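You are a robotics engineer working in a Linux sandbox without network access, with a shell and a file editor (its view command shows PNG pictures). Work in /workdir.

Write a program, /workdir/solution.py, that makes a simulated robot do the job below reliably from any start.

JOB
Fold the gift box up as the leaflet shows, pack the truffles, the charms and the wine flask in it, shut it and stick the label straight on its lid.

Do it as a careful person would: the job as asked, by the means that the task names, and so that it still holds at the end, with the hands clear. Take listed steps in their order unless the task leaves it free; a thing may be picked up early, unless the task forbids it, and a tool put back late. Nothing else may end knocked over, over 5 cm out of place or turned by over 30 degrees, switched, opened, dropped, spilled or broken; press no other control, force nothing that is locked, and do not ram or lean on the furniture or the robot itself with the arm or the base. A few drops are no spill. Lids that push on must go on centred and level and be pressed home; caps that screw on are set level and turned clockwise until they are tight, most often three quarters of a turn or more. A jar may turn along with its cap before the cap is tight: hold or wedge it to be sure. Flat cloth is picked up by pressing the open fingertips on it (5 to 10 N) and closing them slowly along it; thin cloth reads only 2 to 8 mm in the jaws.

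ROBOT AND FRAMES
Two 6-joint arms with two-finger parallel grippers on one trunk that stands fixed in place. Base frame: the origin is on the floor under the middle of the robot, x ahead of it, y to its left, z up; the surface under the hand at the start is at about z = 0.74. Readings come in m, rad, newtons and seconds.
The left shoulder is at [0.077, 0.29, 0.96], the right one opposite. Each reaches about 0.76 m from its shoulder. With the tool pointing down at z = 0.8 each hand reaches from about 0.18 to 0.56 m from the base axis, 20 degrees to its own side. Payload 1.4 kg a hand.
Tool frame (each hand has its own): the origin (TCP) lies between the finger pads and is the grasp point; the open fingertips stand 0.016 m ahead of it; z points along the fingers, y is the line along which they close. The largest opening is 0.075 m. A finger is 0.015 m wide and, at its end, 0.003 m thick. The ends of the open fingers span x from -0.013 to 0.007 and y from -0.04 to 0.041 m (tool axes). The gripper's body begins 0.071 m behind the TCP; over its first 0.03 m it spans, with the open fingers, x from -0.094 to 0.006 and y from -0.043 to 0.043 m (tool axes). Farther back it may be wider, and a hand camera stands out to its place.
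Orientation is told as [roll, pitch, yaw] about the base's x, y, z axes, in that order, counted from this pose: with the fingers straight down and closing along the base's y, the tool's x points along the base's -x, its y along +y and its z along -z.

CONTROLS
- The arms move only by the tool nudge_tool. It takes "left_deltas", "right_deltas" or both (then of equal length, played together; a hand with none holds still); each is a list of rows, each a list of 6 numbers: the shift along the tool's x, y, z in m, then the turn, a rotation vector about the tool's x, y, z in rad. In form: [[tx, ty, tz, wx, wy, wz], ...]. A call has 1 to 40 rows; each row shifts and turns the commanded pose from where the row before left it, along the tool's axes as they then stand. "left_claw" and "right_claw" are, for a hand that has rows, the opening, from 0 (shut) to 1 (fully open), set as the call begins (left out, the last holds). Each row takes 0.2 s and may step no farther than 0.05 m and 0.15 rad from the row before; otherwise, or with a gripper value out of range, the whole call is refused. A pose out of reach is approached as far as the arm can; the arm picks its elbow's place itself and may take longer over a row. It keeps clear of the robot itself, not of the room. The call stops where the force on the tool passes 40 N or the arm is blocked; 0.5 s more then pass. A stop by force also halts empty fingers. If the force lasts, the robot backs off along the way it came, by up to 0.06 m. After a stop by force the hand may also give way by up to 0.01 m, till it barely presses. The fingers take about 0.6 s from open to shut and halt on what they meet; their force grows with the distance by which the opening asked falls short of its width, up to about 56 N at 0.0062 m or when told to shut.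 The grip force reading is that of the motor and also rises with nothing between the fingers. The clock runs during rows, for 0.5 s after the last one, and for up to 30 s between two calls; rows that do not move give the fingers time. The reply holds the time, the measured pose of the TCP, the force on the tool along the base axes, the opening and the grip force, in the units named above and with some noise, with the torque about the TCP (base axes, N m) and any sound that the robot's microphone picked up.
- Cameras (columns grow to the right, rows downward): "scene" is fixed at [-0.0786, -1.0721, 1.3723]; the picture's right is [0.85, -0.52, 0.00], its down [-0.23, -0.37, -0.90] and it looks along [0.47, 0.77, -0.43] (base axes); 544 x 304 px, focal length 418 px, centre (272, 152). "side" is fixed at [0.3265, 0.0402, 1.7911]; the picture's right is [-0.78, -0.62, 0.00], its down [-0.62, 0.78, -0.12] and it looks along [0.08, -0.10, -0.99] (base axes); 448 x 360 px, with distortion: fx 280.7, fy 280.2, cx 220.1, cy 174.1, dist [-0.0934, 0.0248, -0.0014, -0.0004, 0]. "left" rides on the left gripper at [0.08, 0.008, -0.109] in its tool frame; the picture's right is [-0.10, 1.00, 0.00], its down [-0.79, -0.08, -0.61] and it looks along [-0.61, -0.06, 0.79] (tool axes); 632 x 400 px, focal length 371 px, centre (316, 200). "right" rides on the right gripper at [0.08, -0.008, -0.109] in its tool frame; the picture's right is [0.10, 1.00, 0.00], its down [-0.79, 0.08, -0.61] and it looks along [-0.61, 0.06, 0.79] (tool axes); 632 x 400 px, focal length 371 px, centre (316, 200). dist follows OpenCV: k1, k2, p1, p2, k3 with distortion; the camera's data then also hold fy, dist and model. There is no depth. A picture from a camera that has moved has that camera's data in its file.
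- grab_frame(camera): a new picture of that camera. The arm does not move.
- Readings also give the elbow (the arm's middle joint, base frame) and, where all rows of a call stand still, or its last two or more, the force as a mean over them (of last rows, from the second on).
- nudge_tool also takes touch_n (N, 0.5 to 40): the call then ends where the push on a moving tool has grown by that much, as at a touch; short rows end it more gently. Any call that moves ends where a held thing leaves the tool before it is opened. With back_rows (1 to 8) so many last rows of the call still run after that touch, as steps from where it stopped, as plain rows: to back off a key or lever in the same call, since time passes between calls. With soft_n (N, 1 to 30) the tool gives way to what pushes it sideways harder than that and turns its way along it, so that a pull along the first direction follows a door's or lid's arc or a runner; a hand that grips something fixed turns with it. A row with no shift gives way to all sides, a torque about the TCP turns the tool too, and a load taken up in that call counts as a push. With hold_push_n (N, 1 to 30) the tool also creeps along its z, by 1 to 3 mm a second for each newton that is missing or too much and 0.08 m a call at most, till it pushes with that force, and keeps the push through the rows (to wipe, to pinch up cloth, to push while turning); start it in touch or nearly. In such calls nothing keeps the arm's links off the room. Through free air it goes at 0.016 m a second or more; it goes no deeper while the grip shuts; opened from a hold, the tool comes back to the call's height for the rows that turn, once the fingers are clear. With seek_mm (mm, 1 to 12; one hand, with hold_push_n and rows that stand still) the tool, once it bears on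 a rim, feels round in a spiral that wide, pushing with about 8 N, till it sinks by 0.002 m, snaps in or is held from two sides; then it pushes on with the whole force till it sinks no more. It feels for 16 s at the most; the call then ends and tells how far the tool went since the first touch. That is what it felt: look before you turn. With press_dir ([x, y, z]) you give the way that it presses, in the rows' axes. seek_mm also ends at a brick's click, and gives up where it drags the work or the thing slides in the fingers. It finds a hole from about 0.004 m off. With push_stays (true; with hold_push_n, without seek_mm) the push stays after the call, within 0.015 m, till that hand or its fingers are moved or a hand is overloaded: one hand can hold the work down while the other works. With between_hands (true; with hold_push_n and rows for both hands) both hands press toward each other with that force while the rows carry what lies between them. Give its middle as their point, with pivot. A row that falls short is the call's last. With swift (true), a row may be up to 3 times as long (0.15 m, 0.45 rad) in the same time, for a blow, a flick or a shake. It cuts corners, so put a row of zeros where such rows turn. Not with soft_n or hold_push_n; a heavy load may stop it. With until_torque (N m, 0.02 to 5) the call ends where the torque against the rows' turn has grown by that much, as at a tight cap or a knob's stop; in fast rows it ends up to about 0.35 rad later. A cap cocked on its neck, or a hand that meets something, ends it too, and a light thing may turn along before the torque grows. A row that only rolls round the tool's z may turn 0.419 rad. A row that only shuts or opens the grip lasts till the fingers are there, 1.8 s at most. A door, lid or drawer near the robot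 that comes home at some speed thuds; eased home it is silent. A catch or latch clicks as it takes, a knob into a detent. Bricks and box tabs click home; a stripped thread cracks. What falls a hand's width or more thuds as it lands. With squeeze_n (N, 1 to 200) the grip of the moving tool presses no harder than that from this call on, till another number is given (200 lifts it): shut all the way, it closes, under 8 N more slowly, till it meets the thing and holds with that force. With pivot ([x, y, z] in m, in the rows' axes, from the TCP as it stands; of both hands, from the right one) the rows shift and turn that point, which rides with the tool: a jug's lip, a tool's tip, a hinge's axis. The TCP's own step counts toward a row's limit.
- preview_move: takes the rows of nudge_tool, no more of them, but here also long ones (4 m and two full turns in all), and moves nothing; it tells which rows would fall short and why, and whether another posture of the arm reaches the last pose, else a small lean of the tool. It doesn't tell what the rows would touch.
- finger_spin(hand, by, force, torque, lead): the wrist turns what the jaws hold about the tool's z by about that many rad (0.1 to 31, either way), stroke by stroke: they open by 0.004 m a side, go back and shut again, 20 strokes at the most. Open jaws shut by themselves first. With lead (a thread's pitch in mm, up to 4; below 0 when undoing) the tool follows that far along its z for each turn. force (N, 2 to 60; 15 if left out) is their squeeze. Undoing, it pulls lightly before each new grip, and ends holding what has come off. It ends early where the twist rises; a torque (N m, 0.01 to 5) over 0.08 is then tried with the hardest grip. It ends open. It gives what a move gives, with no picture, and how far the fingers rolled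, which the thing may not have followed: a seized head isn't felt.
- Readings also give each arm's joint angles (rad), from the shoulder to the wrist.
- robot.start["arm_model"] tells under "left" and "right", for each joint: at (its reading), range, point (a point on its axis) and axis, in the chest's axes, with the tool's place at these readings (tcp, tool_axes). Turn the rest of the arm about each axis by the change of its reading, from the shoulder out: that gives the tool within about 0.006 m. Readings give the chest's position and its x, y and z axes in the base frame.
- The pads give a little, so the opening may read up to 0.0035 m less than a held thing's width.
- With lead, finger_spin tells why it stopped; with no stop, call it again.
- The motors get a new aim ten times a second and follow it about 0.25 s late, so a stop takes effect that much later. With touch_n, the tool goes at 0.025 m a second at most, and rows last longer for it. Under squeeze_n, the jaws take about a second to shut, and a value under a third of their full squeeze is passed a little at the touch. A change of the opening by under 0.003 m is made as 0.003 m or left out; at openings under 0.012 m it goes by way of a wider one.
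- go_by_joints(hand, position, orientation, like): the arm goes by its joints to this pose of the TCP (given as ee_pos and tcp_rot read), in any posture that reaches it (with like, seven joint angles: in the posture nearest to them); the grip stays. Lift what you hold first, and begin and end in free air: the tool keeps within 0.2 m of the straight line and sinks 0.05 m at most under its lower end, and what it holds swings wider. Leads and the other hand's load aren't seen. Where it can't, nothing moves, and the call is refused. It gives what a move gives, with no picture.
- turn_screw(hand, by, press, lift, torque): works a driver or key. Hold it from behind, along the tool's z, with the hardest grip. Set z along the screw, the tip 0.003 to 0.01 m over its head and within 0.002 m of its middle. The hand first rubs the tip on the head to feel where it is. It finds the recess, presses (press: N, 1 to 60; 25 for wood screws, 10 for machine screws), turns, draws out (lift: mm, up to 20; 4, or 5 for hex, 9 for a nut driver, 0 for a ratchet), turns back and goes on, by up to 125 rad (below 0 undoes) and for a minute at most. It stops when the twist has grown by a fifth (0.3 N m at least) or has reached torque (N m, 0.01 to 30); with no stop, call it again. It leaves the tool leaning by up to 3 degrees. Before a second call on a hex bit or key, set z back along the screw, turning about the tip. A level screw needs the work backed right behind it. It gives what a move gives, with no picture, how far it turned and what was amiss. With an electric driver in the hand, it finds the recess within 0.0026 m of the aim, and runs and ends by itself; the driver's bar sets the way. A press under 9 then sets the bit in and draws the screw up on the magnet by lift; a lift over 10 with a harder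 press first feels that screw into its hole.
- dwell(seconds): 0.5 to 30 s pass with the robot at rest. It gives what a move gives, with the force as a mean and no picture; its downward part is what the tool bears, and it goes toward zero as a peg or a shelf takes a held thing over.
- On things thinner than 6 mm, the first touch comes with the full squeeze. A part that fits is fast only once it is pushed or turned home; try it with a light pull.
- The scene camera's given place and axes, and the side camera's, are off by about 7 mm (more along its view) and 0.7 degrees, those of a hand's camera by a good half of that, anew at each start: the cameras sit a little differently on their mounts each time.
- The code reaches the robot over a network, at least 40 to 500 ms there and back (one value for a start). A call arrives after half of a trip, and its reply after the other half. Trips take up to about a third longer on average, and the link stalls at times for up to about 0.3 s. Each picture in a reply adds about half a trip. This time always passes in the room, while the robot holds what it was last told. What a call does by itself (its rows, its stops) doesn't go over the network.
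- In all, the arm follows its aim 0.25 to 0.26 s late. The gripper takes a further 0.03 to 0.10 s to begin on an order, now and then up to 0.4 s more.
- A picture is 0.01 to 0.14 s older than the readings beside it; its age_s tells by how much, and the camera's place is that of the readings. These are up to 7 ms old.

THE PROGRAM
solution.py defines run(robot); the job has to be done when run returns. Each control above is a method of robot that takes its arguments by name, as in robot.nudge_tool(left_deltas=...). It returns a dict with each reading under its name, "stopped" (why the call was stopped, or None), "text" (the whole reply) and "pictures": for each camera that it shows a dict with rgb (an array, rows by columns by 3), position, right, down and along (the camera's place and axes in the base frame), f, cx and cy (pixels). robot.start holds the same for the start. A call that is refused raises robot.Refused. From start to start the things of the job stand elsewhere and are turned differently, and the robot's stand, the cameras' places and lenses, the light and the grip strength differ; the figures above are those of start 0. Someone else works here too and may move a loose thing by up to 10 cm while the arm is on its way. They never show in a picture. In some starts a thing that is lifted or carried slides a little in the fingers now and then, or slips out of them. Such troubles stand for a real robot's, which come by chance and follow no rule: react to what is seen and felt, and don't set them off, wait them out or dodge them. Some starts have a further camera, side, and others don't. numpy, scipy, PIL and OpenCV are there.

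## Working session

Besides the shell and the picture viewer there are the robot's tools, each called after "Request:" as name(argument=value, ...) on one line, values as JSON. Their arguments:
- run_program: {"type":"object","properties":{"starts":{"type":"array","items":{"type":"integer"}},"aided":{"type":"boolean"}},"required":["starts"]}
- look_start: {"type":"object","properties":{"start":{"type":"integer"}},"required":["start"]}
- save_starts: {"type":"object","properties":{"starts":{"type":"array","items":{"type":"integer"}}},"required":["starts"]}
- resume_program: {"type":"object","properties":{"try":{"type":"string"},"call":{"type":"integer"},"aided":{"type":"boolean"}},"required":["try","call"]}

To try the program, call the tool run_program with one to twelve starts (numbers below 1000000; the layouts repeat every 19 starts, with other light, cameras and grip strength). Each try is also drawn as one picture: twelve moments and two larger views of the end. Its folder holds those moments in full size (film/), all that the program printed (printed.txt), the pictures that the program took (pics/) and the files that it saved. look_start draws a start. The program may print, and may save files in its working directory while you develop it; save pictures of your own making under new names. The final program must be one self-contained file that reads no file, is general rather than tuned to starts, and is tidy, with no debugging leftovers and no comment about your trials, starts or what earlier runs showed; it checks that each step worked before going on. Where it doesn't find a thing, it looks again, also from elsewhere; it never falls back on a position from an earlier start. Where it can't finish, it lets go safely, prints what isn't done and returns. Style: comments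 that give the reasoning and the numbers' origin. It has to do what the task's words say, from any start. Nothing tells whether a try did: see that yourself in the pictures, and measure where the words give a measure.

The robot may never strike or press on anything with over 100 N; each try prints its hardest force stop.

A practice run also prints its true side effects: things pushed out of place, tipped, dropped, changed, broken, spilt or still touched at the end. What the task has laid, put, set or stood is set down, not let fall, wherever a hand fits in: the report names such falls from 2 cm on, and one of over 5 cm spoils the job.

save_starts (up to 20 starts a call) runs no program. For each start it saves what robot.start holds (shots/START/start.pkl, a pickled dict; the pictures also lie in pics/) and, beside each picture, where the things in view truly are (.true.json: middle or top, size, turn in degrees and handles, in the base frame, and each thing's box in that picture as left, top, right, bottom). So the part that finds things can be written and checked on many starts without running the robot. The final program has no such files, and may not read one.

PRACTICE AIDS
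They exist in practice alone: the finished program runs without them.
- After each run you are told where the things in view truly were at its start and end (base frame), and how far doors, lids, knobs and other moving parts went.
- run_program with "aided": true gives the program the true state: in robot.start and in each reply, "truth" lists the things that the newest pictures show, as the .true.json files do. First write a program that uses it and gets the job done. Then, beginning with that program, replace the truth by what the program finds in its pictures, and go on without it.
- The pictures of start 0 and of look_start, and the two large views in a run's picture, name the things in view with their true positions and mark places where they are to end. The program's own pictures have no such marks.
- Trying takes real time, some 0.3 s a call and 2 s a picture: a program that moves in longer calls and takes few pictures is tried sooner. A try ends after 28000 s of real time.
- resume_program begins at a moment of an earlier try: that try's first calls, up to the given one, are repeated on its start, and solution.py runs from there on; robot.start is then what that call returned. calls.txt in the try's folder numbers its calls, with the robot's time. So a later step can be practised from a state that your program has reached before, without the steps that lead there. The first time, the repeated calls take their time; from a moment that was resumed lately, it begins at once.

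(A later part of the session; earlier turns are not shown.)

```bash
cd /workdir; cat dev/k1.py; cat dev/j1.py
```

```text
def run(robot):
    g=robot.g=Dev(robot,'112_start102/c353',353);g.watch=('peel_label',);g.keep=False
    R=g.label_attitude(1);dbg(g.lab);call=g.call;n=[0]
    def c2(tool,**k):
        r=call(tool,**k);n[0]+=1
        if 1<n[0]<7:
            p=robot.grab_frame(camera='right')['pictures']['right'];cv2.imwrite('z%d.png'%n[0],np.asarray(p['rgb'])[...,::-1]);A=g.arm[-1]
            dbg('   in label frame',apply(inv(g.label.frame)@A.true(),TIP),r['right_grip_force'],r['right_force'],r['right_moment'])
        return r
    g.call=c2
    try: g.peel_label(R)
    except Trouble as t: print('STOP',str(t)[:60])

def run(robot):
    g=robot.g=Dev(robot);g.watch=();g.main()
```

```bash
cd /workdir; cat src/f_pack.py
```

```text
# ---------------------------------------------------------------- packing, shutting, labelling

LID_TOP = 71.5
LABEL_PLACE = pose(None, (-1, -18, LID_TOP))     # on the leaflet it lies right of the lid's middle
LABEL_ON_FEEDER = pose(None, (-43, 0, 75))      # it overhangs toward the robot
# Leaning toward its shoulder, the left hand reaches the box farther from the tray.
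LEAN = expm([np.radians(-12), 0, 0])
PACKING = LEAN @ attitude(-90)
# The way from the tray into the box leads round the lid's wing, and high over the wall.
PACK_ROUTE = [Way(PACKING, p, step=30)
              for p in ((10, 215, 130), (-25, 165, 130), (-15, 60, 130), (-3, 0, 130))]


def on_tuck(lid, tuck):
    """The motions of the tuck flap and of the lid, from their flat places."""
    poses = panel_poses({"back": 89, "lid": lid, "tuck": tuck})
    return poses["tuck"], poses["lid"]


def label_ways(R):
    """The outermost of the waypoints by which the label is peeled off or laid on."""
    return [Way(R, p) for p in ((-66, 0, 40), (-52, 0, 0), (-22, 0, 0), (10, 0, 90))]


class Job(Folder):
    """Packs, shuts and labels the folded box."""

    def __init__(self, robot):
        super().__init__(robot)
        self.goods = make_goods()
        self.label = Thing.block((80, 70), white, (0, 0.2))
        self.stack = 3.0                # height of the floor, or of the goods on it

    # ------------------------------------------------------------ the goods

    def item_grip(self, item):
        """The frame in which to take one of the goods, either way round, and the grip in it."""
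        first = 180 * (abs(yaw_of(item.frame)) > 90)
        for turn, lean in itertools.product((0, 180), (0, 6, 12, 18, 25, -6, -12)):
            # Leaning across the item, the jaws turn it square to them as they shut.
            grip = Way(attitude(-90, -lean * cosd(turn)), (0, 0, 8), step=10)
            frame = item.frame @ pose(turn_z(first + turn))
            ways = [grip.but((0, 0, z), R=R) for z in (0, 100) for R in (grip.R, LEAN @ grip.R)]
            if self.arm[LEFT].reaches(ways, frame):
                return frame, grip
        raise Trouble("it is out of reach")

    def shows(self, view, item, span=24, turn=6, least=0.33):
        """Whether one of the goods is in the view close to its frame, which is then set."""
        for mark in item.marks:
            mark.frame = item.frame
            stands_out = mark.search([view], span, turn, 2, 2)
            on_edge = mark.fit([view], (8, 6), reaches=(6, 4, 3))
            self.sc = stands_out, on_edge, mark.edges(view, 4)[4].sum()
            if stands_out * on_edge > least and mark.edges(view, 4)[4].sum() > 0.45 * len(mark.rim["body"]):
                item.frame = mark.frame
                return True
        return False

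    def spot_item(self, item, span, turn):
        """Whether the left camera shows one of the goods within `span` of its frame."""
        view, start, beyond = self.glance(LEFT), item.frame, self.tray.frame[1, 3] + 160
        view.hide(self.box.hulls() + [corners((0, 200), (-900, 900), (TABLE_Z, 850)),
                                      corners((0, 900), (beyond, 900), [TABLE_Z])], 5)
        for _ in range(4 if span > 100 else 1):
            item.frame = start
            item.search([view], span, turn, 6, 10, 0.7)
            if self.shows(view, item):
                return True
            view.hide(item.hulls(), 0)      # that was something else of the same colour
        return False

    def find_item(self, item):
        """Finds one of the goods, on the tray or off it, and ends with the open hand over it."""
        tray, yaw = self.tray.frame[:3, 3], (yaw_of(self.tray.frame) + 90) % 180 - 90
        between = (tray + self.box.frame[:3, 3]) / 2
        for centre, turn in ((tray, yaw - 90), (tray - (0, 40, 0), yaw - 80), (between, -90), (tray, -10),
                             (tray + (110, 0, 0), -10)):
            self.aim(LEFT, attitude(turn), centre, 350, 0)
            item.frame = planar(*centre[:2], 0)
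            if not self.spot_item(item, 222, 180):
                continue
            # The second look comes as late as it can, in case someone has moved the thing.
            for height in (95, 50):
                X, Y, _ = apply(inv(self.tray.frame), item.frame[:3, 3])
                item.frame[2, 3] = TABLE_Z - 4.5 * (abs(X) > 135 or abs(Y) > 75)
                frame, grip = self.item_grip(item)
                self.settle(LEFT, grip.but((0, 0.35 * height, height), step=40), frame, OPENING)
                if not self.spot_item(item, 18, 10):
                    break
            else:
                return self.item_grip(item)
        raise Trouble("it isn't found")

    def check_grip(self):
        if not 38 < self.arm[LEFT].width < 56:      # the goods are 46 to 50 mm wide
            raise Trouble("it isn't in the jaws")

    def lies_in_box(self, item, turned, Y):
        self.settle(LEFT, Way(PACKING, (-5, 35, 115), step=20), self.box.frame, OPENING)
        item.frame = self.box.frame @ pose(turn_z(turned), (0, Y, self.stack - 5))
        view = self.glance(LEFT)
        return self.shows(view, item, least=0.2) or self.shows(view, item, 36, 30, 0.2)      # it is dim in there

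    def put_back(self, route, frame, grip):
        """Takes the hand back along the route, and what it may still hold to where that lay."""
        way = self.arm[LEFT].way
        self.go(LEFT, [way.but((0, 0, max(0, TABLE_Z + 110 - way.p[2])), step=15)], frame=BASE)
        behind = [w for w in route[::-1] if w.p[1] > apply(inv(self.box.frame), way.p)[1]]
        if behind:
            self.go(LEFT, behind)
        if self.arm[LEFT].width > 20:
            lifted, low = grip.but((0, 0, 95), step=25), grip.but((0, 0, 3), step=5)
            self.go(LEFT, [lifted, grip.but((0, 0, 30), step=20), low], frame=frame)
            self.go(LEFT, [low.but(rest=3), lifted], OPENING, frame)
        self.go(LEFT, route[:-3] + route[-3:-2], OPENING, squeeze_n=200)

    def pack_item(self, name, Y):
        """Lays one of the goods on those that are in the box, lengthwise, with its middle at Y."""
        item = self.goods[name]
        self.look(LEFT, {"lid": 3})
        frame, grip = self.find_item(item)
        grip = grip.but(R=LEAN @ grip.R)
        turned = yaw_of(inv(frame) @ item.frame)
        X, side, _ = apply(inv(self.box.frame), frame[:3, 3])
        route = ([Way(PACKING, (X, 215, 120), step=30)] if X > 10 and side < 215 else []) + PACK_ROUTE
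        laid = Way(PACKING, (0, Y, self.stack + 2.5), step=4)
        above = laid.but((-4, 0, 98 - self.stack), step=25)
        self.go(LEFT, [grip.but((0, 0, 28), step=20), grip.but(rest=1)], frame=frame)
        self.go(LEFT, [grip.but(rest=5)], 0, frame, squeeze_n=30)
        try:
            self.check_grip()
            self.go(LEFT, [grip.but((0, 0, 12), step=6), grip.but((0, 0, 95), step=25)], frame=frame)
            self.check_grip()
            self.go(LEFT, route[:-3] + [route[-3].but(rest=3)])
            self.check_grip()
            if self.has_moved([self.view(None)]):
                raise Trouble("the box has been moved")
            self.go(LEFT, [route[-2], above.but(rest=3)])
            if self.arm[LEFT].width > 20:       # else it has slipped out, maybe into the box
                self.go(LEFT, [laid.but((0, 0, 10), step=20), laid.but(force=(0, 0, -3), rest=1)])
                self.go(LEFT, [laid.but(rest=3), above.but((4, 0, 0), step=20)], 57, squeeze_n=200)
        except Trouble:
            self.put_back(route, frame, grip)
            raise
        inside = self.lies_in_box(item, turned, Y)
        self.go(LEFT, route[-2:-4:-1], squeeze_n=200)
        if not inside:
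            raise Trouble("it isn't in the box")
        self.stack += item.heights[1] - 4

    def pack(self):
        def work(job):
            job.let_go(LEFT)
            job.go(LEFT, PACK_ROUTE + [PACK_ROUTE[-1].but((0, 0, -125))])

        # Turned to the left, the upright lid is out of the way of the left wrist. Its wing
        # stands 145 mm out, and over the tray the gripper's body reaches 95 mm toward it.
        self.carry(LEFT, (358, min(0, self.tray.frame[1, 3] - 300), 27), work, 5)
        self.let_go(LEFT)
        self.go(LEFT, [Way(wall_grip(LEFT).R, (-62, 90, 105)), Way(attitude(-90), (-62, 130, 105))])
        # The first lies to the left, as the fingers widen to the right; the others leave room
        # for a finger beside the left wall.
        for name, Y in zip(self.goods, (10, 0, -4)):
            self.attempt("packing the " + name, None, self.pack_item, name, Y, tries=4)

    # ------------------------------------------------------------ the lid

    def fold_wing(self, s):
        """Bends the wing right over: if it rested under 85 degrees, it would land on the wall."""
        wing = "wing", s

        def at(angle, yaw, lean_x, lean_y, push=0.0, gap=4):
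            # The push first swings the lid forward a little.
            p, normal = on_panel(wing, {"back": 89, "lid": 2.7 * push * cosd(angle), wing: angle},
                                 188, 130 * s, gap)
            return Way(attitude(yaw * s, lean_x, lean_y * s), p, force=push * normal, step=9)

        behind = at(0, 10, 0, 45, gap=16)
        self.go(s, [behind.but((-20, 75 * s, 20), step=40), behind.but((0, 45 * s, 12), step=20), behind], 0)
        self.go(s, [at(0, 10, 0, 45, 1), at(30, 25, -7, 43, 3), at(60, 42, -15, 40, 3), at(90, 55, -24, 36, 3),
                    at(120, 60, -32, 34, 3), at(148, 60, -38, 34, 3), at(152, 60, -38, 34, 4.2)])
        self.wait(3)
        clear = at(85, 55, -24, 36, gap=14)
        self.go(s, [at(120, 60, -32, 34), clear, clear.but((-20, 60 * s, 20), step=20)])
        self.check(s, wing, 92, 70, {"lid": 4})

    def fold_tuck(self):
        """Takes the tuck flap from the side and twists it, with the lid drawn back against that."""

        def pinch(lid, tuck, push=0.0):
            T, lid_pose = on_tuck(lid, tuck)
            z, x = np.array([-sind(68), -cosd(68), 0]), np.array([-cosd(68), sind(68), 0])
            return Way(T[:3, :3] @ np.c_[x, np.cross(z, x), z], apply(T, (265, 40, 1.5)),
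                       force=-push * lid_pose[:3, 2], step=14)

        lid, tuck = self.box.angles.get("lid", 0), self.box.angles.get("tuck", 0)
        grip = pinch(lid - 2, tuck + 12)
        self.go(LEFT, [grip.but((-50, 90, -20), 50, step=40), grip.but(back=50), grip], 50)
        self.go(LEFT, [grip.but(rest=3)], 0)
        self.go(LEFT, [pinch(-42 * t, 12 + 82 * t, 4.5) for t in (0.33, 0.67, 1)])
        self.wait(1)
        self.go(LEFT, [pinch(-12, 48)])
        self.go(LEFT, [pinch(-12, 48).but(rest=2), pinch(-16, 48).but(back=52),
                       pinch(-16, 48).but((-50, 100, -30), 52, step=40)], 40)
        self.box.angles["lid"] = -12
        self.check(LEFT, "tuck", 48, 30, {"lid": 6})

    def close_lid(self):
        """One finger keeps the tuck flap in past the front wall, while the other brings the lid down."""

        def near(lid, tuck, width, push=0.0, gap=0.0, tilt=0):
            T = on_tuck(lid, tuck)[0]
            return Way(expm([0, np.radians(tilt), 0]) @ attitude(-90, 0, 22), apply(T, (281.5, 25, -0.5 - gap)),
                       (5.5, -width / 2, 16), push * T[:3, 2], 10)

        def far(lid, tilt, push=0.0, gap=0.0):
            T = on_tuck(lid, 0)[1]
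            return Way(expm([0, np.radians(tilt), 0]) @ attitude(-90, 0, 22), apply(T, (191, 25, -0.5 - gap)),
                       (5.5, 31, 16), (0, 0, -push), 7)

        lid, tuck = self.box.angles["lid"], self.box.angles["tuck"]
        if lid < 55:
            above = near(lid, tuck, 55, gap=30)
            self.go(LEFT, [above.but((-30, 140, 20), step=40), above.but((0, 0, 18), step=40), above,
                           near(lid, tuck, 55, gap=8)], 55)
            self.go(LEFT, [near(max(lid, l), max(tuck, t), 55, push) for l, t, push in
                           ((-9, 55, 1), (-3, 70, 2), (2, 85, 3), (3, 100, 3.5), (3, 112, 3.5))])
            self.box.angles.update(lid=max(lid, 10), tuck=60)       # where they would spring back to
            for turns in ((5, 15, 30, 45), (55, 62, 68)):
                self.go(LEFT, [near(max(lid, l), 116, 47, tilt=min(0, 31 - l))
                               .but(force=(-0.5, 0, -4.5), rest=2 * (l in (5, 45))) for l in turns], 47)
                if self.arm[LEFT].astray(13):
                    raise Trouble("the lid has caught on something")
        else:
            self.go(LEFT, [far(lid, -15, gap=70).but(step=40), far(lid, -15, gap=8)], 62)
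        self.go(LEFT, [far(max(lid, l), tilt, push).but(rest=int(l == 72)) for l, tilt, push in
                       ((70, -15, 4), (72, 0, 5), (78, 3, 5), (84, 3, 6), (89, 3, 7), (91, 3, 10))], 62)
        self.wait(2)
        self.go(LEFT, [far(90, 3, gap=6), far(90, 3, gap=15), far(90, 3, gap=70).but(step=20)])
        self.box.angles.update({"tuck": 90, ("wing", LEFT): 90, ("wing", RIGHT): 90})
        self.check(LEFT, "lid", 90, 85)

    def shut(self):
        def work(job):
            job.look(RIGHT, {"lid": 3})
            job.attempt("folding a wing", RIGHT, job.fold_wing, RIGHT)
            job.take_front(RIGHT, front_grip(RIGHT, 42, 46, 48), 14)
            job.let_go(LEFT)
            job.go(LEFT, [Way(wall_grip(LEFT).R, (-62, 110, 110))])
            job.look(LEFT, {"lid": 3})
            job.attempt("folding a wing", LEFT, job.fold_wing, LEFT)
            job.attempt("folding the tuck flap", LEFT, job.fold_tuck)
            job.let_go(RIGHT)
            job.park(RIGHT)
            job.look(LEFT, {"lid": 4, "tuck": 6})
            job.attempt("shutting the lid", LEFT, job.close_lid)

        def work_and_label(job):        # the shut box can't be gripped to move it again
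            work(job)
            job.go(RIGHT, [way.within(LABEL_PLACE) for way in label_ways(R)])

        self.label.frame = self.feeder.frame @ LABEL_ON_FEEDER
        R = self.label_attitude(0.02)
        self.look(LEFT, {"lid": 3})
        self.go(LEFT, [Way(attitude(-90), (-62, 130, 105)), Way(wall_grip(LEFT).R, (-62, 90, 105))])
        self.take_wall(LEFT, 8)
        self.carry(LEFT, (345, 0, 8), work_and_label, 14)
        work(self)

    # ------------------------------------------------------------ the label

    def find_label(self):
        """Finds it on the feeder. The jaws stay as they are, in case they hold it after all."""
        for k in range(4):
            self.aim(RIGHT, attitude(0), apply(self.feeder.frame, (-20, 0, 75)), 250 + 40 * k, None)
            view = self.view(RIGHT, screened=False)
            self.feeder.search([view, self.view(None, screened=False)], 110, 24)
            self.feeder.fit([view], (15, 8))
            self.label.frame = self.feeder.frame @ LABEL_ON_FEEDER
            self.label.search([view], 15, 16, 3, 4)
            if self.label.fit([view], (6, 4), reaches=(10, 6, 4, 3, 3)) > 0.6:
                return self.adopt(RIGHT, view)
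        raise Trouble("the label isn't found")

    def label_attitude(self, box_weight):
        """The flattest attitude in which the right hand can take the label, and lay it."""
        best, frames = np.inf, (self.label.frame, self.box.frame @ LABEL_PLACE)
        for pitch, heading, roll in itertools.product((52, 58, 64), (0, 12, -12, 24, -24), (1, -1)):
            z, x = turn_z(heading)[:, 0], -roll * turn_z(heading)[:, 1]
            R = expm([0, np.radians(pitch), 0]) @ np.c_[x, np.cross(z, x), z]
            short = [self.arm[RIGHT].shortfall(label_ways(R), frame, 4, 36) for frame in frames]
            cost = short[0] + box_weight * short[1] + (pitch + abs(heading)) / 20
            if cost < best:
                best, choice = cost, R
                self.lab = np.round(short).tolist(), pitch, heading, roll
        return choice

    def peel_label(self, R):
        """Lifts the overhanging end with the lower finger, shuts on it, and peels the label off."""

        def lower(X, z, width):
            return Way(R, (X, 0, z), (0, -np.sign(R[2, 1]) * width / 2, 16), step=4)

        self.go(RIGHT, [Way(R, (-55, 0, 45), rest=SETTLE)], 72, self.label.frame)
        view = self.view(RIGHT, screened=False)
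        # Where the feeder glares, only the overhanging third of the outline shows.
        if self.label.fit([view], (3, 2), reaches=(14, 10, 6, 4, 3, 3)) < 0.25:
            raise Trouble("the label has been moved")
        self.adopt(RIGHT, view)
        # The finger rises from well below: coming forward, it would shove the label along by its edge.
        frame, slope = self.label.frame, abs(R[0, 1] / R[2, 1])
        depth = min(15 * slope, 72 * abs(R[2, 1]) - 6)
        self.go(RIGHT, [lower(-50, -depth, 72).but(step=12), lower(-31, -depth, 72).but(step=6, rest=2),
                        lower(-31, 0, 72).but(rest=2)], frame=frame)
        for width in (54, 36, 18):      # shut on at once, the label would stand on edge between the pads
            self.go(RIGHT, [lower(-24, 5, width).but(rest=3), lower(-24, 5, width - 18).but(rest=1)], width, frame)
        self.go(RIGHT, [lower(-24, 5, 0).but(rest=4)], 0, frame)
        self.go(RIGHT, [Way(R, (z / 2 - 26, 0, z), step=4) for z in (18, 32, 48, 65, 90)], frame=frame)

    def aim_label(self, R):
        """Holds the label over the lid, and gives the frame in which to lay it.

        It may have slid in the jaws. The right camera sees it edge on, but the left one sees
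        its far edge and the box together.
        """
        tip, pitch = np.array([-6, 0, 82]), expm([0, np.arctan(abs(R[0, 1] / R[2, 1])) + 0.04, 0])
        hanging = pose(pitch, tip + 29 * pitch[:, 0])       # it droops by 2 degrees; 11 mm are in the jaws
        self.go(RIGHT, [Way(R, (0, -100, 95), step=30).within(LABEL_PLACE)])
        for k in range(4):
            frame = self.box.frame @ LABEL_PLACE
            self.settle(RIGHT, Way(R, tip, step=20), frame)
            self.aim(LEFT, frame[:3, :3] @ attitude(-90 + 8 * k, 0, 25), apply(frame, (35, 40, 0)), 300)
            views = [self.view(LEFT), self.view(None)]
            if self.has_moved(views):
                self.match(views, {}, True)
                continue
            self.match(views, {}, False)
            views[0].doubt, place = (0.5, 0.1), self.box.frame @ LABEL_PLACE
            self.label.frame = place @ hanging
            self.label.search(views[:1], 21, 0, 3)
            if self.label.fit(views[:1], (6, 4), reaches=(10, 6, 4, 3, 3)) > 0.55:
                seen = inv(place) @ self.label.frame
                beyond = apply(seen, (40, 0, 0))[0] - apply(hanging, (40, 0, 0))[0]
                return frame @ pose(turn_z(-0.7 * yaw_of(inv(hanging) @ seen)), (-beyond, 0, 0))
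        self.park(LEFT)
        raise Trouble("it isn't in the jaws")

    def lay_label(self, R, frame):
        """Sets the far edge down first, and rolls the label on along the path of peeling."""
        lower = (0, -np.sign(R[2, 1]) * 7, 16)
        self.go(RIGHT, [Way(R, (-6, 0, 68), step=6, rest=3)]
                + [Way(R, (0.53 * z - 32, 0, z), step=4, rest=1) for z in (50, 44, 34, 20, 6)], frame=frame)
        self.go(RIGHT, [Way(R, (-32, 0, 4), lower, step=3, rest=2), Way(R, (-58, 0, 6), lower, step=5),
                        Way(R, (-66, 0, 40), lower, step=12)], 14, frame)

    def press_label(self):
        """Dabs the label down all over; rubbing would drag the light box along."""
        R, frame = attitude(45, -15), inv(self.box.frame) @ self.label.frame
        self.go(RIGHT, [Way(R, (0, 0, 25), lowest(R)).within(frame)], 0)
        self.touch(RIGHT, frame[:3, :3] @ R, frame[:2, 3], LID_TOP, lowest(R), 8)
        for X, Y in itertools.product((0, 28, -32), (0, -24, 24)):
            above = Way(R, (X, Y, 12), lowest(R), step=14).within(frame)
            down = above.but((0, 0, -12), force=(0, 0, -7), step=4, rest=2)
            self.go(RIGHT, [above.but(rest=2), down, above.but(step=5, rest=1)])
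        self.go(RIGHT, [Way(R, (-30, -30, 80), lowest(R)).within(frame)])

    def label_on_lid(self):
        """Finds the label on the lid; gives its pose against the place where it belongs."""
        for k in range(3):
            views = self.look(RIGHT, spot=(0, 135 + 10 * k, 200))
            views[0].doubt = (0.5, 0.1)
            place = self.label.frame = self.box.frame @ LABEL_PLACE
            self.label.search(views[:1], 30, 21, 3, 3)
            if self.label.fit(views[:1], (6, 4), reaches=(10, 6, 4, 3, 3)) > 0.6:
                return inv(place) @ self.label.frame
        raise Trouble("it isn't seen on the lid")

    def fetch_label(self, shift_at_box):
        self.find_label()
        R = self.label_attitude(1)
        self.peel_label(R)
        self.arm[RIGHT].correct(shift_at_box - self.arm[RIGHT].shift)
        return R, self.aim_label(R)

    def stick_label(self):
        self.park(LEFT)
        self.look(RIGHT)
        self.lay_label(*self.attempt("taking the label", None, self.fetch_label, self.arm[RIGHT].shift))
        self.park(LEFT)
        self.label_on_lid()
        self.press_label()
        off = self.label_on_lid()
        if abs(yaw_of(off)) > 6 or np.linalg.norm(off[:2, 3]) > 15:
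            raise Trouble("it lies %.0f mm and %.0f degrees off" % (np.linalg.norm(off[:2, 3]), yaw_of(off)))

    def prepare(self):
        self.calibrate()
        self.survey()

    def steps(self):
        return [("finding the things", self.prepare),
                ("raising the front and back walls", self.raise_walls),
                ("folding the ears in", self.fold_left_ears),
                ("folding the left side wall", self.fold_left_side),
                ("folding the right side wall", self.fold_right_side),
                ("packing the goods", self.pack),
                ("shutting the box", self.shut),
                ("sticking the label on", self.stick_label)]

    def stand_back(self):
        """Lets go of the box where it stands, and takes both hands away."""
        for s in NAME:
            try:
                self.withdraw(s)
                self.park(s)
            except (Trouble, self.robot.Refused):
                print("The %s hand could not be taken away." % NAME[s])
```

```bash
cd /workdir; cat src/d_worker.py; cat src/g_run.py
```

```text
# ---------------------------------------------------------------- eye and hand together

BASE = np.eye(4)
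SETTLE = 8          # rows at rest: after a quick move the hand arrives a second after its readings
WALL_BEYOND_TRAY = 185      # the table ends 150 mm or more left of the tray's middle, short of a wall
NEAR, FAR = (-30, 150, 145), (-40, 205, 165)    # places to look from; FAR takes in a whole side flap


class Worker(Rig):
    """Keeps track of where things are, and moves the hands in the box's frame."""

    def __init__(self, robot):
        super().__init__(robot)
        self.box = Thing(PANELS, red_card, CARD, solid=False)
        self.tray = Thing.block((270, 150), grey, (0, 12))
        self.feeder = Thing.block((120, 118), grey, (0, 75))
        self.scene = camera_pose(robot.start["pictures"]["scene"])
        self.screens = []               # hulls that hide parts of the box from the cameras
        self.room = [0.0, 1e3]          # x between which the table is free
        self.holds = {}                 # side: (the box frame that it keeps to, its waypoint)
        for arm in self.arm.values():
            arm.mount = inv(arm.read) @ camera_pose(robot.start["pictures"][arm.name])

    # ------------------------------------------------------------ moving

    def frame(self, side):
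        """A hand that holds the box must not follow each new estimate, or it would drag it."""
        return self.holds[side][0] if side in self.holds else self.box.frame

    def go(self, side, ways, opening=None, frame=None, **options):
        self.both({side: ways}, None if opening is None else {side: opening}, frame, **options)

    def both(self, paths, opening=None, frame=None, **options):
        paths = {s: [way.within(self.frame(s) if frame is None else frame) for way in path]
                 for s, path in paths.items()}
        why = self.play(paths, opening, **options)
        if why:
            raise Trouble(why)

    def wait(self, seconds):
        self.call("dwell", seconds=seconds)

    def park(self, *sides):
        """Out of the other arm's way, over the tray or the feeder."""
        self.both({s: [Way(attitude(-25 * s, 0, 10 * s), (310, 320 * s, TABLE_Z + 170))]
                   for s in sides}, frame=BASE)

    def pinches(self, side):
        """Whether there is card between the shut jaws: one layer reads 2 mm, a rolled wall 9."""
        return 1 < self.arm[side].width < 14

    def withdraw(self, side):
        """Draws a hand back along its fingers and up, from wherever it has got to."""
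        arm = self.arm[side]
        arm.rebase(arm.told)
        if self.pinches(side):
            self.play({side: [arm.way.but(rest=3)]}, {side: 28})
        self.holds.pop(side, None)
        if arm.way.p[2] < TABLE_Z + 160:
            way = arm.way.but(back=70, step=15)
            self.play({side: [way, way.but((0, 30 * side, max(0, TABLE_Z + 130 - way.p[2])))]})

    def leaning(self, side, ways, frame):
        """The first of the waypoints that is in reach, with the wrist leant toward the shoulder if need be."""
        for lean, way in itertools.product((0, 5, 10, 15, 20, 27, 35), ways):
            toward = apply(inv(frame), self.arm[side].chain.points[0]) - way.p
            axis = np.cross((0, 0, 1), toward) / np.linalg.norm(toward[:2])
            leant = way.but(R=expm(np.radians(lean) * axis) @ way.R)
            if self.arm[side].reaches([leant], frame):
                return leant
        raise Trouble("a place is out of the %s arm's reach" % NAME[side])

    def touch(self, side, R, xy, height=0.0, point=TIP, force=10.0):
        """Presses on something of known height, and corrects the arm's height by it."""
        arm = self.arm[side]
        for _ in range(5):
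            self.go(side, [Way(R, (*xy, height + 4), point, step=12),
                           Way(R, (*xy, height), point, (0, 0, -force), step=4, rest=2)])
            T = arm.true()
            low = apply(T, lowest(T[:3, :3], arm.width))[2] - TABLE_Z
            push = max(arm.felt[2], 0)
            # The links bend by 0.13 mm a newton, which the motors don't read.
            arm.shift[2] += height - low - 0.13 * push + (push < 4)
            if push >= 4:
                return
        raise Trouble("the fingers don't find the table")

    # ------------------------------------------------------------ looking

    def view(self, side, picture=None, doubt=None, screened=True):
        """A picture from a hand's camera, or with side None from the scene camera."""
        name = NAME.get(side, "scene")
        picture = picture or self.robot.grab_frame(camera=name)["pictures"][name]
        if side is None:
            view = View(picture, self.scene, self.box.frame[:3, 3], doubt or (1.5, 0.2))
            view.hide([SHELF], 3)
        else:
            arm = self.arm[side]
            T = pose(None, -arm.shift) @ arm.true()
            view = View(picture, T @ arm.mount, apply(T, TIP), doubt or (4.0, 0.7))
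            view.hide([apply(T, hull) for hull in hand_hulls(arm.width)[:-2]], 6)
        others = [hull for s in NAME if s != side for hull in robot_hulls(self.arm[s])]
        view.hide(others + self.screens * screened, 2 if side is None else 8)
        return view

    def settle(self, side, way, frame, opening=None):
        """Goes to a waypoint in free air, and comes to rest there for a picture."""
        self.go(side, [way.but(rest=SETTLE)], opening, frame)
        arm = self.arm[side]
        if np.linalg.norm(arm.read[:3, 3] - arm.told[:3, 3]) > 4:       # it has lost count
            arm.rebase(arm.read)

    def aim(self, side, R, target, distance, opening=OPENING):
        """Puts a point of the base frame into the upper half of a hand's picture, above the fingers."""
        point = apply(self.arm[side].mount, (0, -0.24 * distance, distance))
        ways = [Way(turn_z(turn) @ R, target, point) for turn in (0, 20, -20)]
        T = self.leaning(side, ways, BASE).pose()
        self.settle(side, Way(T[:3, :3], apply(T, TIP)), BASE, opening)

    def glance(self, side, screened=True):
        """A view that is trusted, so that what it shows is placed relative to the hand."""
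        view = self.view(side, doubt=(2.0, 0.2), screened=screened)
        view.T, view.pivot = pose(None, self.arm[side].shift) @ view.T, view.pivot + self.arm[side].shift
        return view

    def adopt(self, side, view):
        """Takes over what a fit has found of the error in a hand's place."""
        arm = self.arm[side]
        arm.correct(view.pivot - apply(arm.true(), TIP))

    def look(self, side, creases=None, spot=NEAR):
        """Finds the box anew with a hand's camera, from that hand's side, and the scene camera.

        `creases` = {name: how far its angle may be off}. Gives the two views.
        """
        for k in range(3):
            X, Y, Z = spot
            lean = max(0, 14 - (Y - 150) / 4)       # near the box the other arm needs room
            ways = [Way(attitude(yaw * side, 0, lean * side), (X + ahead, side * (Y + 15 * k), Z + 30 * k))
                    for yaw in (-90, -75, -60) for ahead in (0, 25, 50, 80)]
            self.settle(side, self.leaning(side, ways, self.box.frame), self.box.frame, OPENING)
            views, before = [self.view(side), self.view(None)], copy.copy(self.box)
            if self.match(views, creases or {}, k):
                self.adopt(side, views[0])
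                return views
            self.box = before
        raise Trouble("the box isn't seen")

    def has_moved(self, views):
        """Whether the views fail to show the box where it stood."""
        seen = copy.copy(self.box)
        on_edge = seen.fit(views, (8, 3), reaches=(8, 6, 4, 3, 3))
        return on_edge < 0.6 or np.linalg.norm((seen.frame - self.box.frame)[:3, 3]) > 12

    def match(self, views, creases, lost):
        """Fits the box to the views: first coarsely by area, then finely by its edges."""
        if lost:
            self.box.search(views, 40 if self.holds else 120, 18)
        for crease, doubt in creases.items():
            if doubt >= 8:
                self.box.measure(views, crease, np.arange(-4 * doubt, 4 * doubt + 1, 4))
        return self.box.fit(views, (8, 3), creases) > 0.7

    # ------------------------------------------------------------ finding the way about

    def calibrate(self):
        """Finds the blank, and from several views of it the errors of joints and cameras."""
        pictures = self.robot.start["pictures"]
        self.box.frame = planar(370, -40, 0)    # the middle of what both hands can reach
        views = [self.view(s, pictures[NAME[s]], (12, 4)) for s in NAME]
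        self.box.search(views + [self.view(None, pictures["scene"])], 190, 54, 12)
        self.park(LEFT, RIGHT)
        for _ in range(3):
            scene = self.view(None, doubt=(10, 0.8))
            self.box.search([scene], 110, 30)
            self.box.fit([scene], (30, 10), reaches=(8, 6, 4, 3, 3))
            guess, sights = self.box.frame, []
            for s in NAME:
                self.sight_blank(s, guess, sights)
            enough = all(sum(sight[0] == s for sight in sights) >= 3 for s in NAME)
            if enough and self.solve_offsets(guess, sights) < 5:
                break
        else:
            raise Trouble("the views of the blank don't agree")
        scene = self.view(None, doubt=(12, 0.8))
        self.box.fit([scene], (0.5, 0.2), reaches=(10, 8, 6, 4, 3, 3))
        self.scene = scene.T

    def sight_blank(self, s, guess, sights):
        """Adds views from one hand: its readings and its camera's pose over the blank."""
        arm, places = self.arm[s], []
        target = (np.clip(guess[0, 3], 330, 400), guess[1, 3] + 40 * s, TABLE_Z)
        for yaw, lean_x, lean_y, distance in ((-45, -15, 0, 320), (0, 0, 25, 300), (-45, 0, 40, 300),
                                              (-90, 0, 25, 270), (-90, -5, 0, 250)):
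            self.aim(s, attitude(s * yaw, lean_x, s * lean_y), target, distance)
            view, blank = self.view(s, doubt=(30, 10)), copy.copy(self.box)
            places.append(camera_place(view, arm.mount, arm.width))
            if places[-1] is not None:
                arm.mount[:3, 3] = np.median([p for p in places if p is not None], axis=0)
            for span in (70, 40, 40):
                blank.search([view], span, 12)
                if blank.fit([view], (0.01, 0.01), reaches=(45, 35, 25, 16, 10, 6, 4, 3, 3)) > 0.8:
                    # Beside the picture's own doubt, sag and play give 1.5 mm and half a degree.
                    doubt = blank.covariance[3:, 3:] + np.diag([1.5] * 3 + [0.5] * 3) ** 2
                    sights.append((s, arm.q, arm.read, inv(blank.frame) @ view.T,
                                   np.linalg.inv(np.linalg.cholesky(doubt))))
                    self.solve_offsets(guess, sights)
                    break
        self.park(s)

    def solve_offsets(self, guess, sights):
        """Sets the joint offsets and the blank's pose that explain the views best.

        Gives the worst miss, in standard deviations.
        """

        def unpack(x):
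            offsets = {LEFT: np.radians(x[:6]), RIGHT: np.radians(x[6:12])}
            return offsets, pose(None, (*x[12:14], 0)) @ guess @ pose(turn_z(x[14]))

        def misses(x):
            offsets, blank = unpack(x)
            rows = []
            for s, q, read, camera, weight in sights:
                chain, seen = self.arm[s].chain, blank @ camera @ inv(self.arm[s].mount)
                T = chain.forward(q + offsets[s])[0] @ inv(chain.forward(q)[0]) @ read
                turn = np.degrees(logm(T[:3, :3] @ seen[:3, :3].T))
                rows.append(weight @ np.r_[apply(T, TIP) - apply(seen, TIP), turn])
            return np.concatenate(rows)

        # Offsets are of a few degrees; the scene camera places the blank within 15 mm.
        prior = np.array([2, 2, 2.5, 3, 2, 4] * 2 + [15, 15, 1.0])
        x = least_squares(lambda x: np.r_[misses(x), x / prior], np.zeros(15)).x
        offsets, self.box.frame = unpack(x)
        for s, arm in self.arm.items():
            arm.offsets = offsets[s]
            arm.rebase(arm.told)
        return np.abs(misses(x)).max()

    def find_beside(self, s, thing, R):
        """Finds the tray or the feeder, which stand some 100 mm off the blank's sides."""
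        for x, beside in ((420, 350), (380, 430), (460, 280)):
            thing.frame = planar(x, self.box.frame[1, 3] + beside * s, 0)
            for span in (110, 40):
                self.aim(s, R, apply(thing.frame, (0, 0, thing.heights[1])), 380)
                thing.frame = planar(*thing.frame[:2, 3], 0)
                views = [self.view(s), self.view(None)]
                thing.search(views, span, 42)
                seen = copy.copy(thing)
                if seen.fit(views[:1], (15, 8)) > 0.6:
                    thing.frame = seen.frame
                    return self.park(s)
        raise Trouble("the tray or the label feeder isn't found")

    def survey(self):
        """Finds what the folding has to keep clear of."""
        self.find_beside(LEFT, self.tray, attitude(-90, 0, -15))       # leaning away from the wall
        self.find_beside(RIGHT, self.feeder, attitude(0))
        self.screens = self.feeder.hulls()
        # The table reaches at least as near as the things on it. The leaflet stands at its back.
        x = np.vstack(self.box.hulls())[:, 0]
        self.room = [min(x.min(), np.vstack(self.tray.hulls() + self.screens)[:, 0].min()),
                     max(x.max() + 20, 665)]

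    # ------------------------------------------------------------ choosing where to work

    def rehearse(self, work):
        """Plays `work` on a stand-in that only takes notes, in the box's frame.

        Gives each hand's waypoints, and points that the hands will sweep.
        """
        ways, widths, swept = {s: [] for s in NAME}, {s: 40 for s in NAME}, []

        def note(paths, opening=None, frame=None, **_):
            stand_in.clicks += 1
            widths.update(opening or {})
            for s, path in paths.items() if frame is None else ():
                swept.extend(apply(way.pose(), hand_points(widths[s])) for way in path)
                for way in path:
                    if not ways[s] or way.but(step=25).rows_from(ways[s][-1]) > 1:
                        ways[s].append(way)

        stand_in = copy.copy(self)
        stand_in.box, stand_in.holds, stand_in.both = copy.copy(self.box), dict(self.holds), note
        stand_in.wait = stand_in.touch = stand_in.look = lambda *_, **__: []
        stand_in.pinches = lambda _: True
        work(stand_in)
        return ways, np.vstack(swept)

    def find_place(self, preferred, work):
        """The box frame nearest to `preferred` = (x, y, yaw) in which `work` can be done."""
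        ways, swept = self.rehearse(work)
        outermost = swept[cv2.convexHull(swept[:, :2].astype(np.float32), returnPoints=False)[:, 0]]
        swept = np.unique(4 * np.round(swept[swept[:, 2] < 90] / 4), axis=0)
        card = np.vstack([apply(T, self.box.rim[name][:, 0])
                          for name, T in panel_poses(self.box.angles).items()])
        # The goods stand 25 mm high on the tray, and the label overhangs the feeder by 23.
        blocks = [(self.tray.frame, corners((-135, 135), (-75, 75), (-99, 12))),
                  (self.tray.frame, corners((-112, 112), (-55, 55), (-99, 25))),
                  (self.feeder.frame, corners((-83, 60), (-60, 60), (-99, 76)))]

        def cost(place):
            frame = planar(*place)
            short = [self.arm[s].shortfall(ways[s], frame, 6, 40) for s in NAME]
            short += [8 - clearance(apply(inv(T) @ frame, np.vstack([swept, card])), block)
                      for T, block in blocks]
            short += [min(self.room[0], 270) - apply(frame, self.box.outline["floor"])[:, 0].min(),
                      apply(frame, card)[:, 0].max() - self.room[1],
                      apply(frame, outermost)[:, 1].max() - self.tray.frame[1, 3] - WALL_BEYOND_TRAY]
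            return 10 * np.maximum(short, 0).sum() + np.linalg.norm((place - preferred) * (1, 0.4, 2.5))

        start = np.array([preferred[0] + 15, self.box.frame[1, 3], preferred[2]])
        simplex = start + np.vstack([(0, 0, 0), np.diag([25, 40, 8])])
        return planar(*minimize(cost, start, method="Nelder-Mead", options={
            "initial_simplex": simplex, "xatol": 2, "fatol": 4, "maxfev": 90}).x)


def run(robot):
    job = Job(robot)
    steps = job.steps()
    for k, (_, step) in enumerate(steps):
        try:
            step()
        except (Trouble, robot.Refused) as trouble:
            print("Stopped (%s). Not done: %s." % (trouble, ", ".join(what for what, _ in steps[k:])))
            break
    job.stand_back()
```

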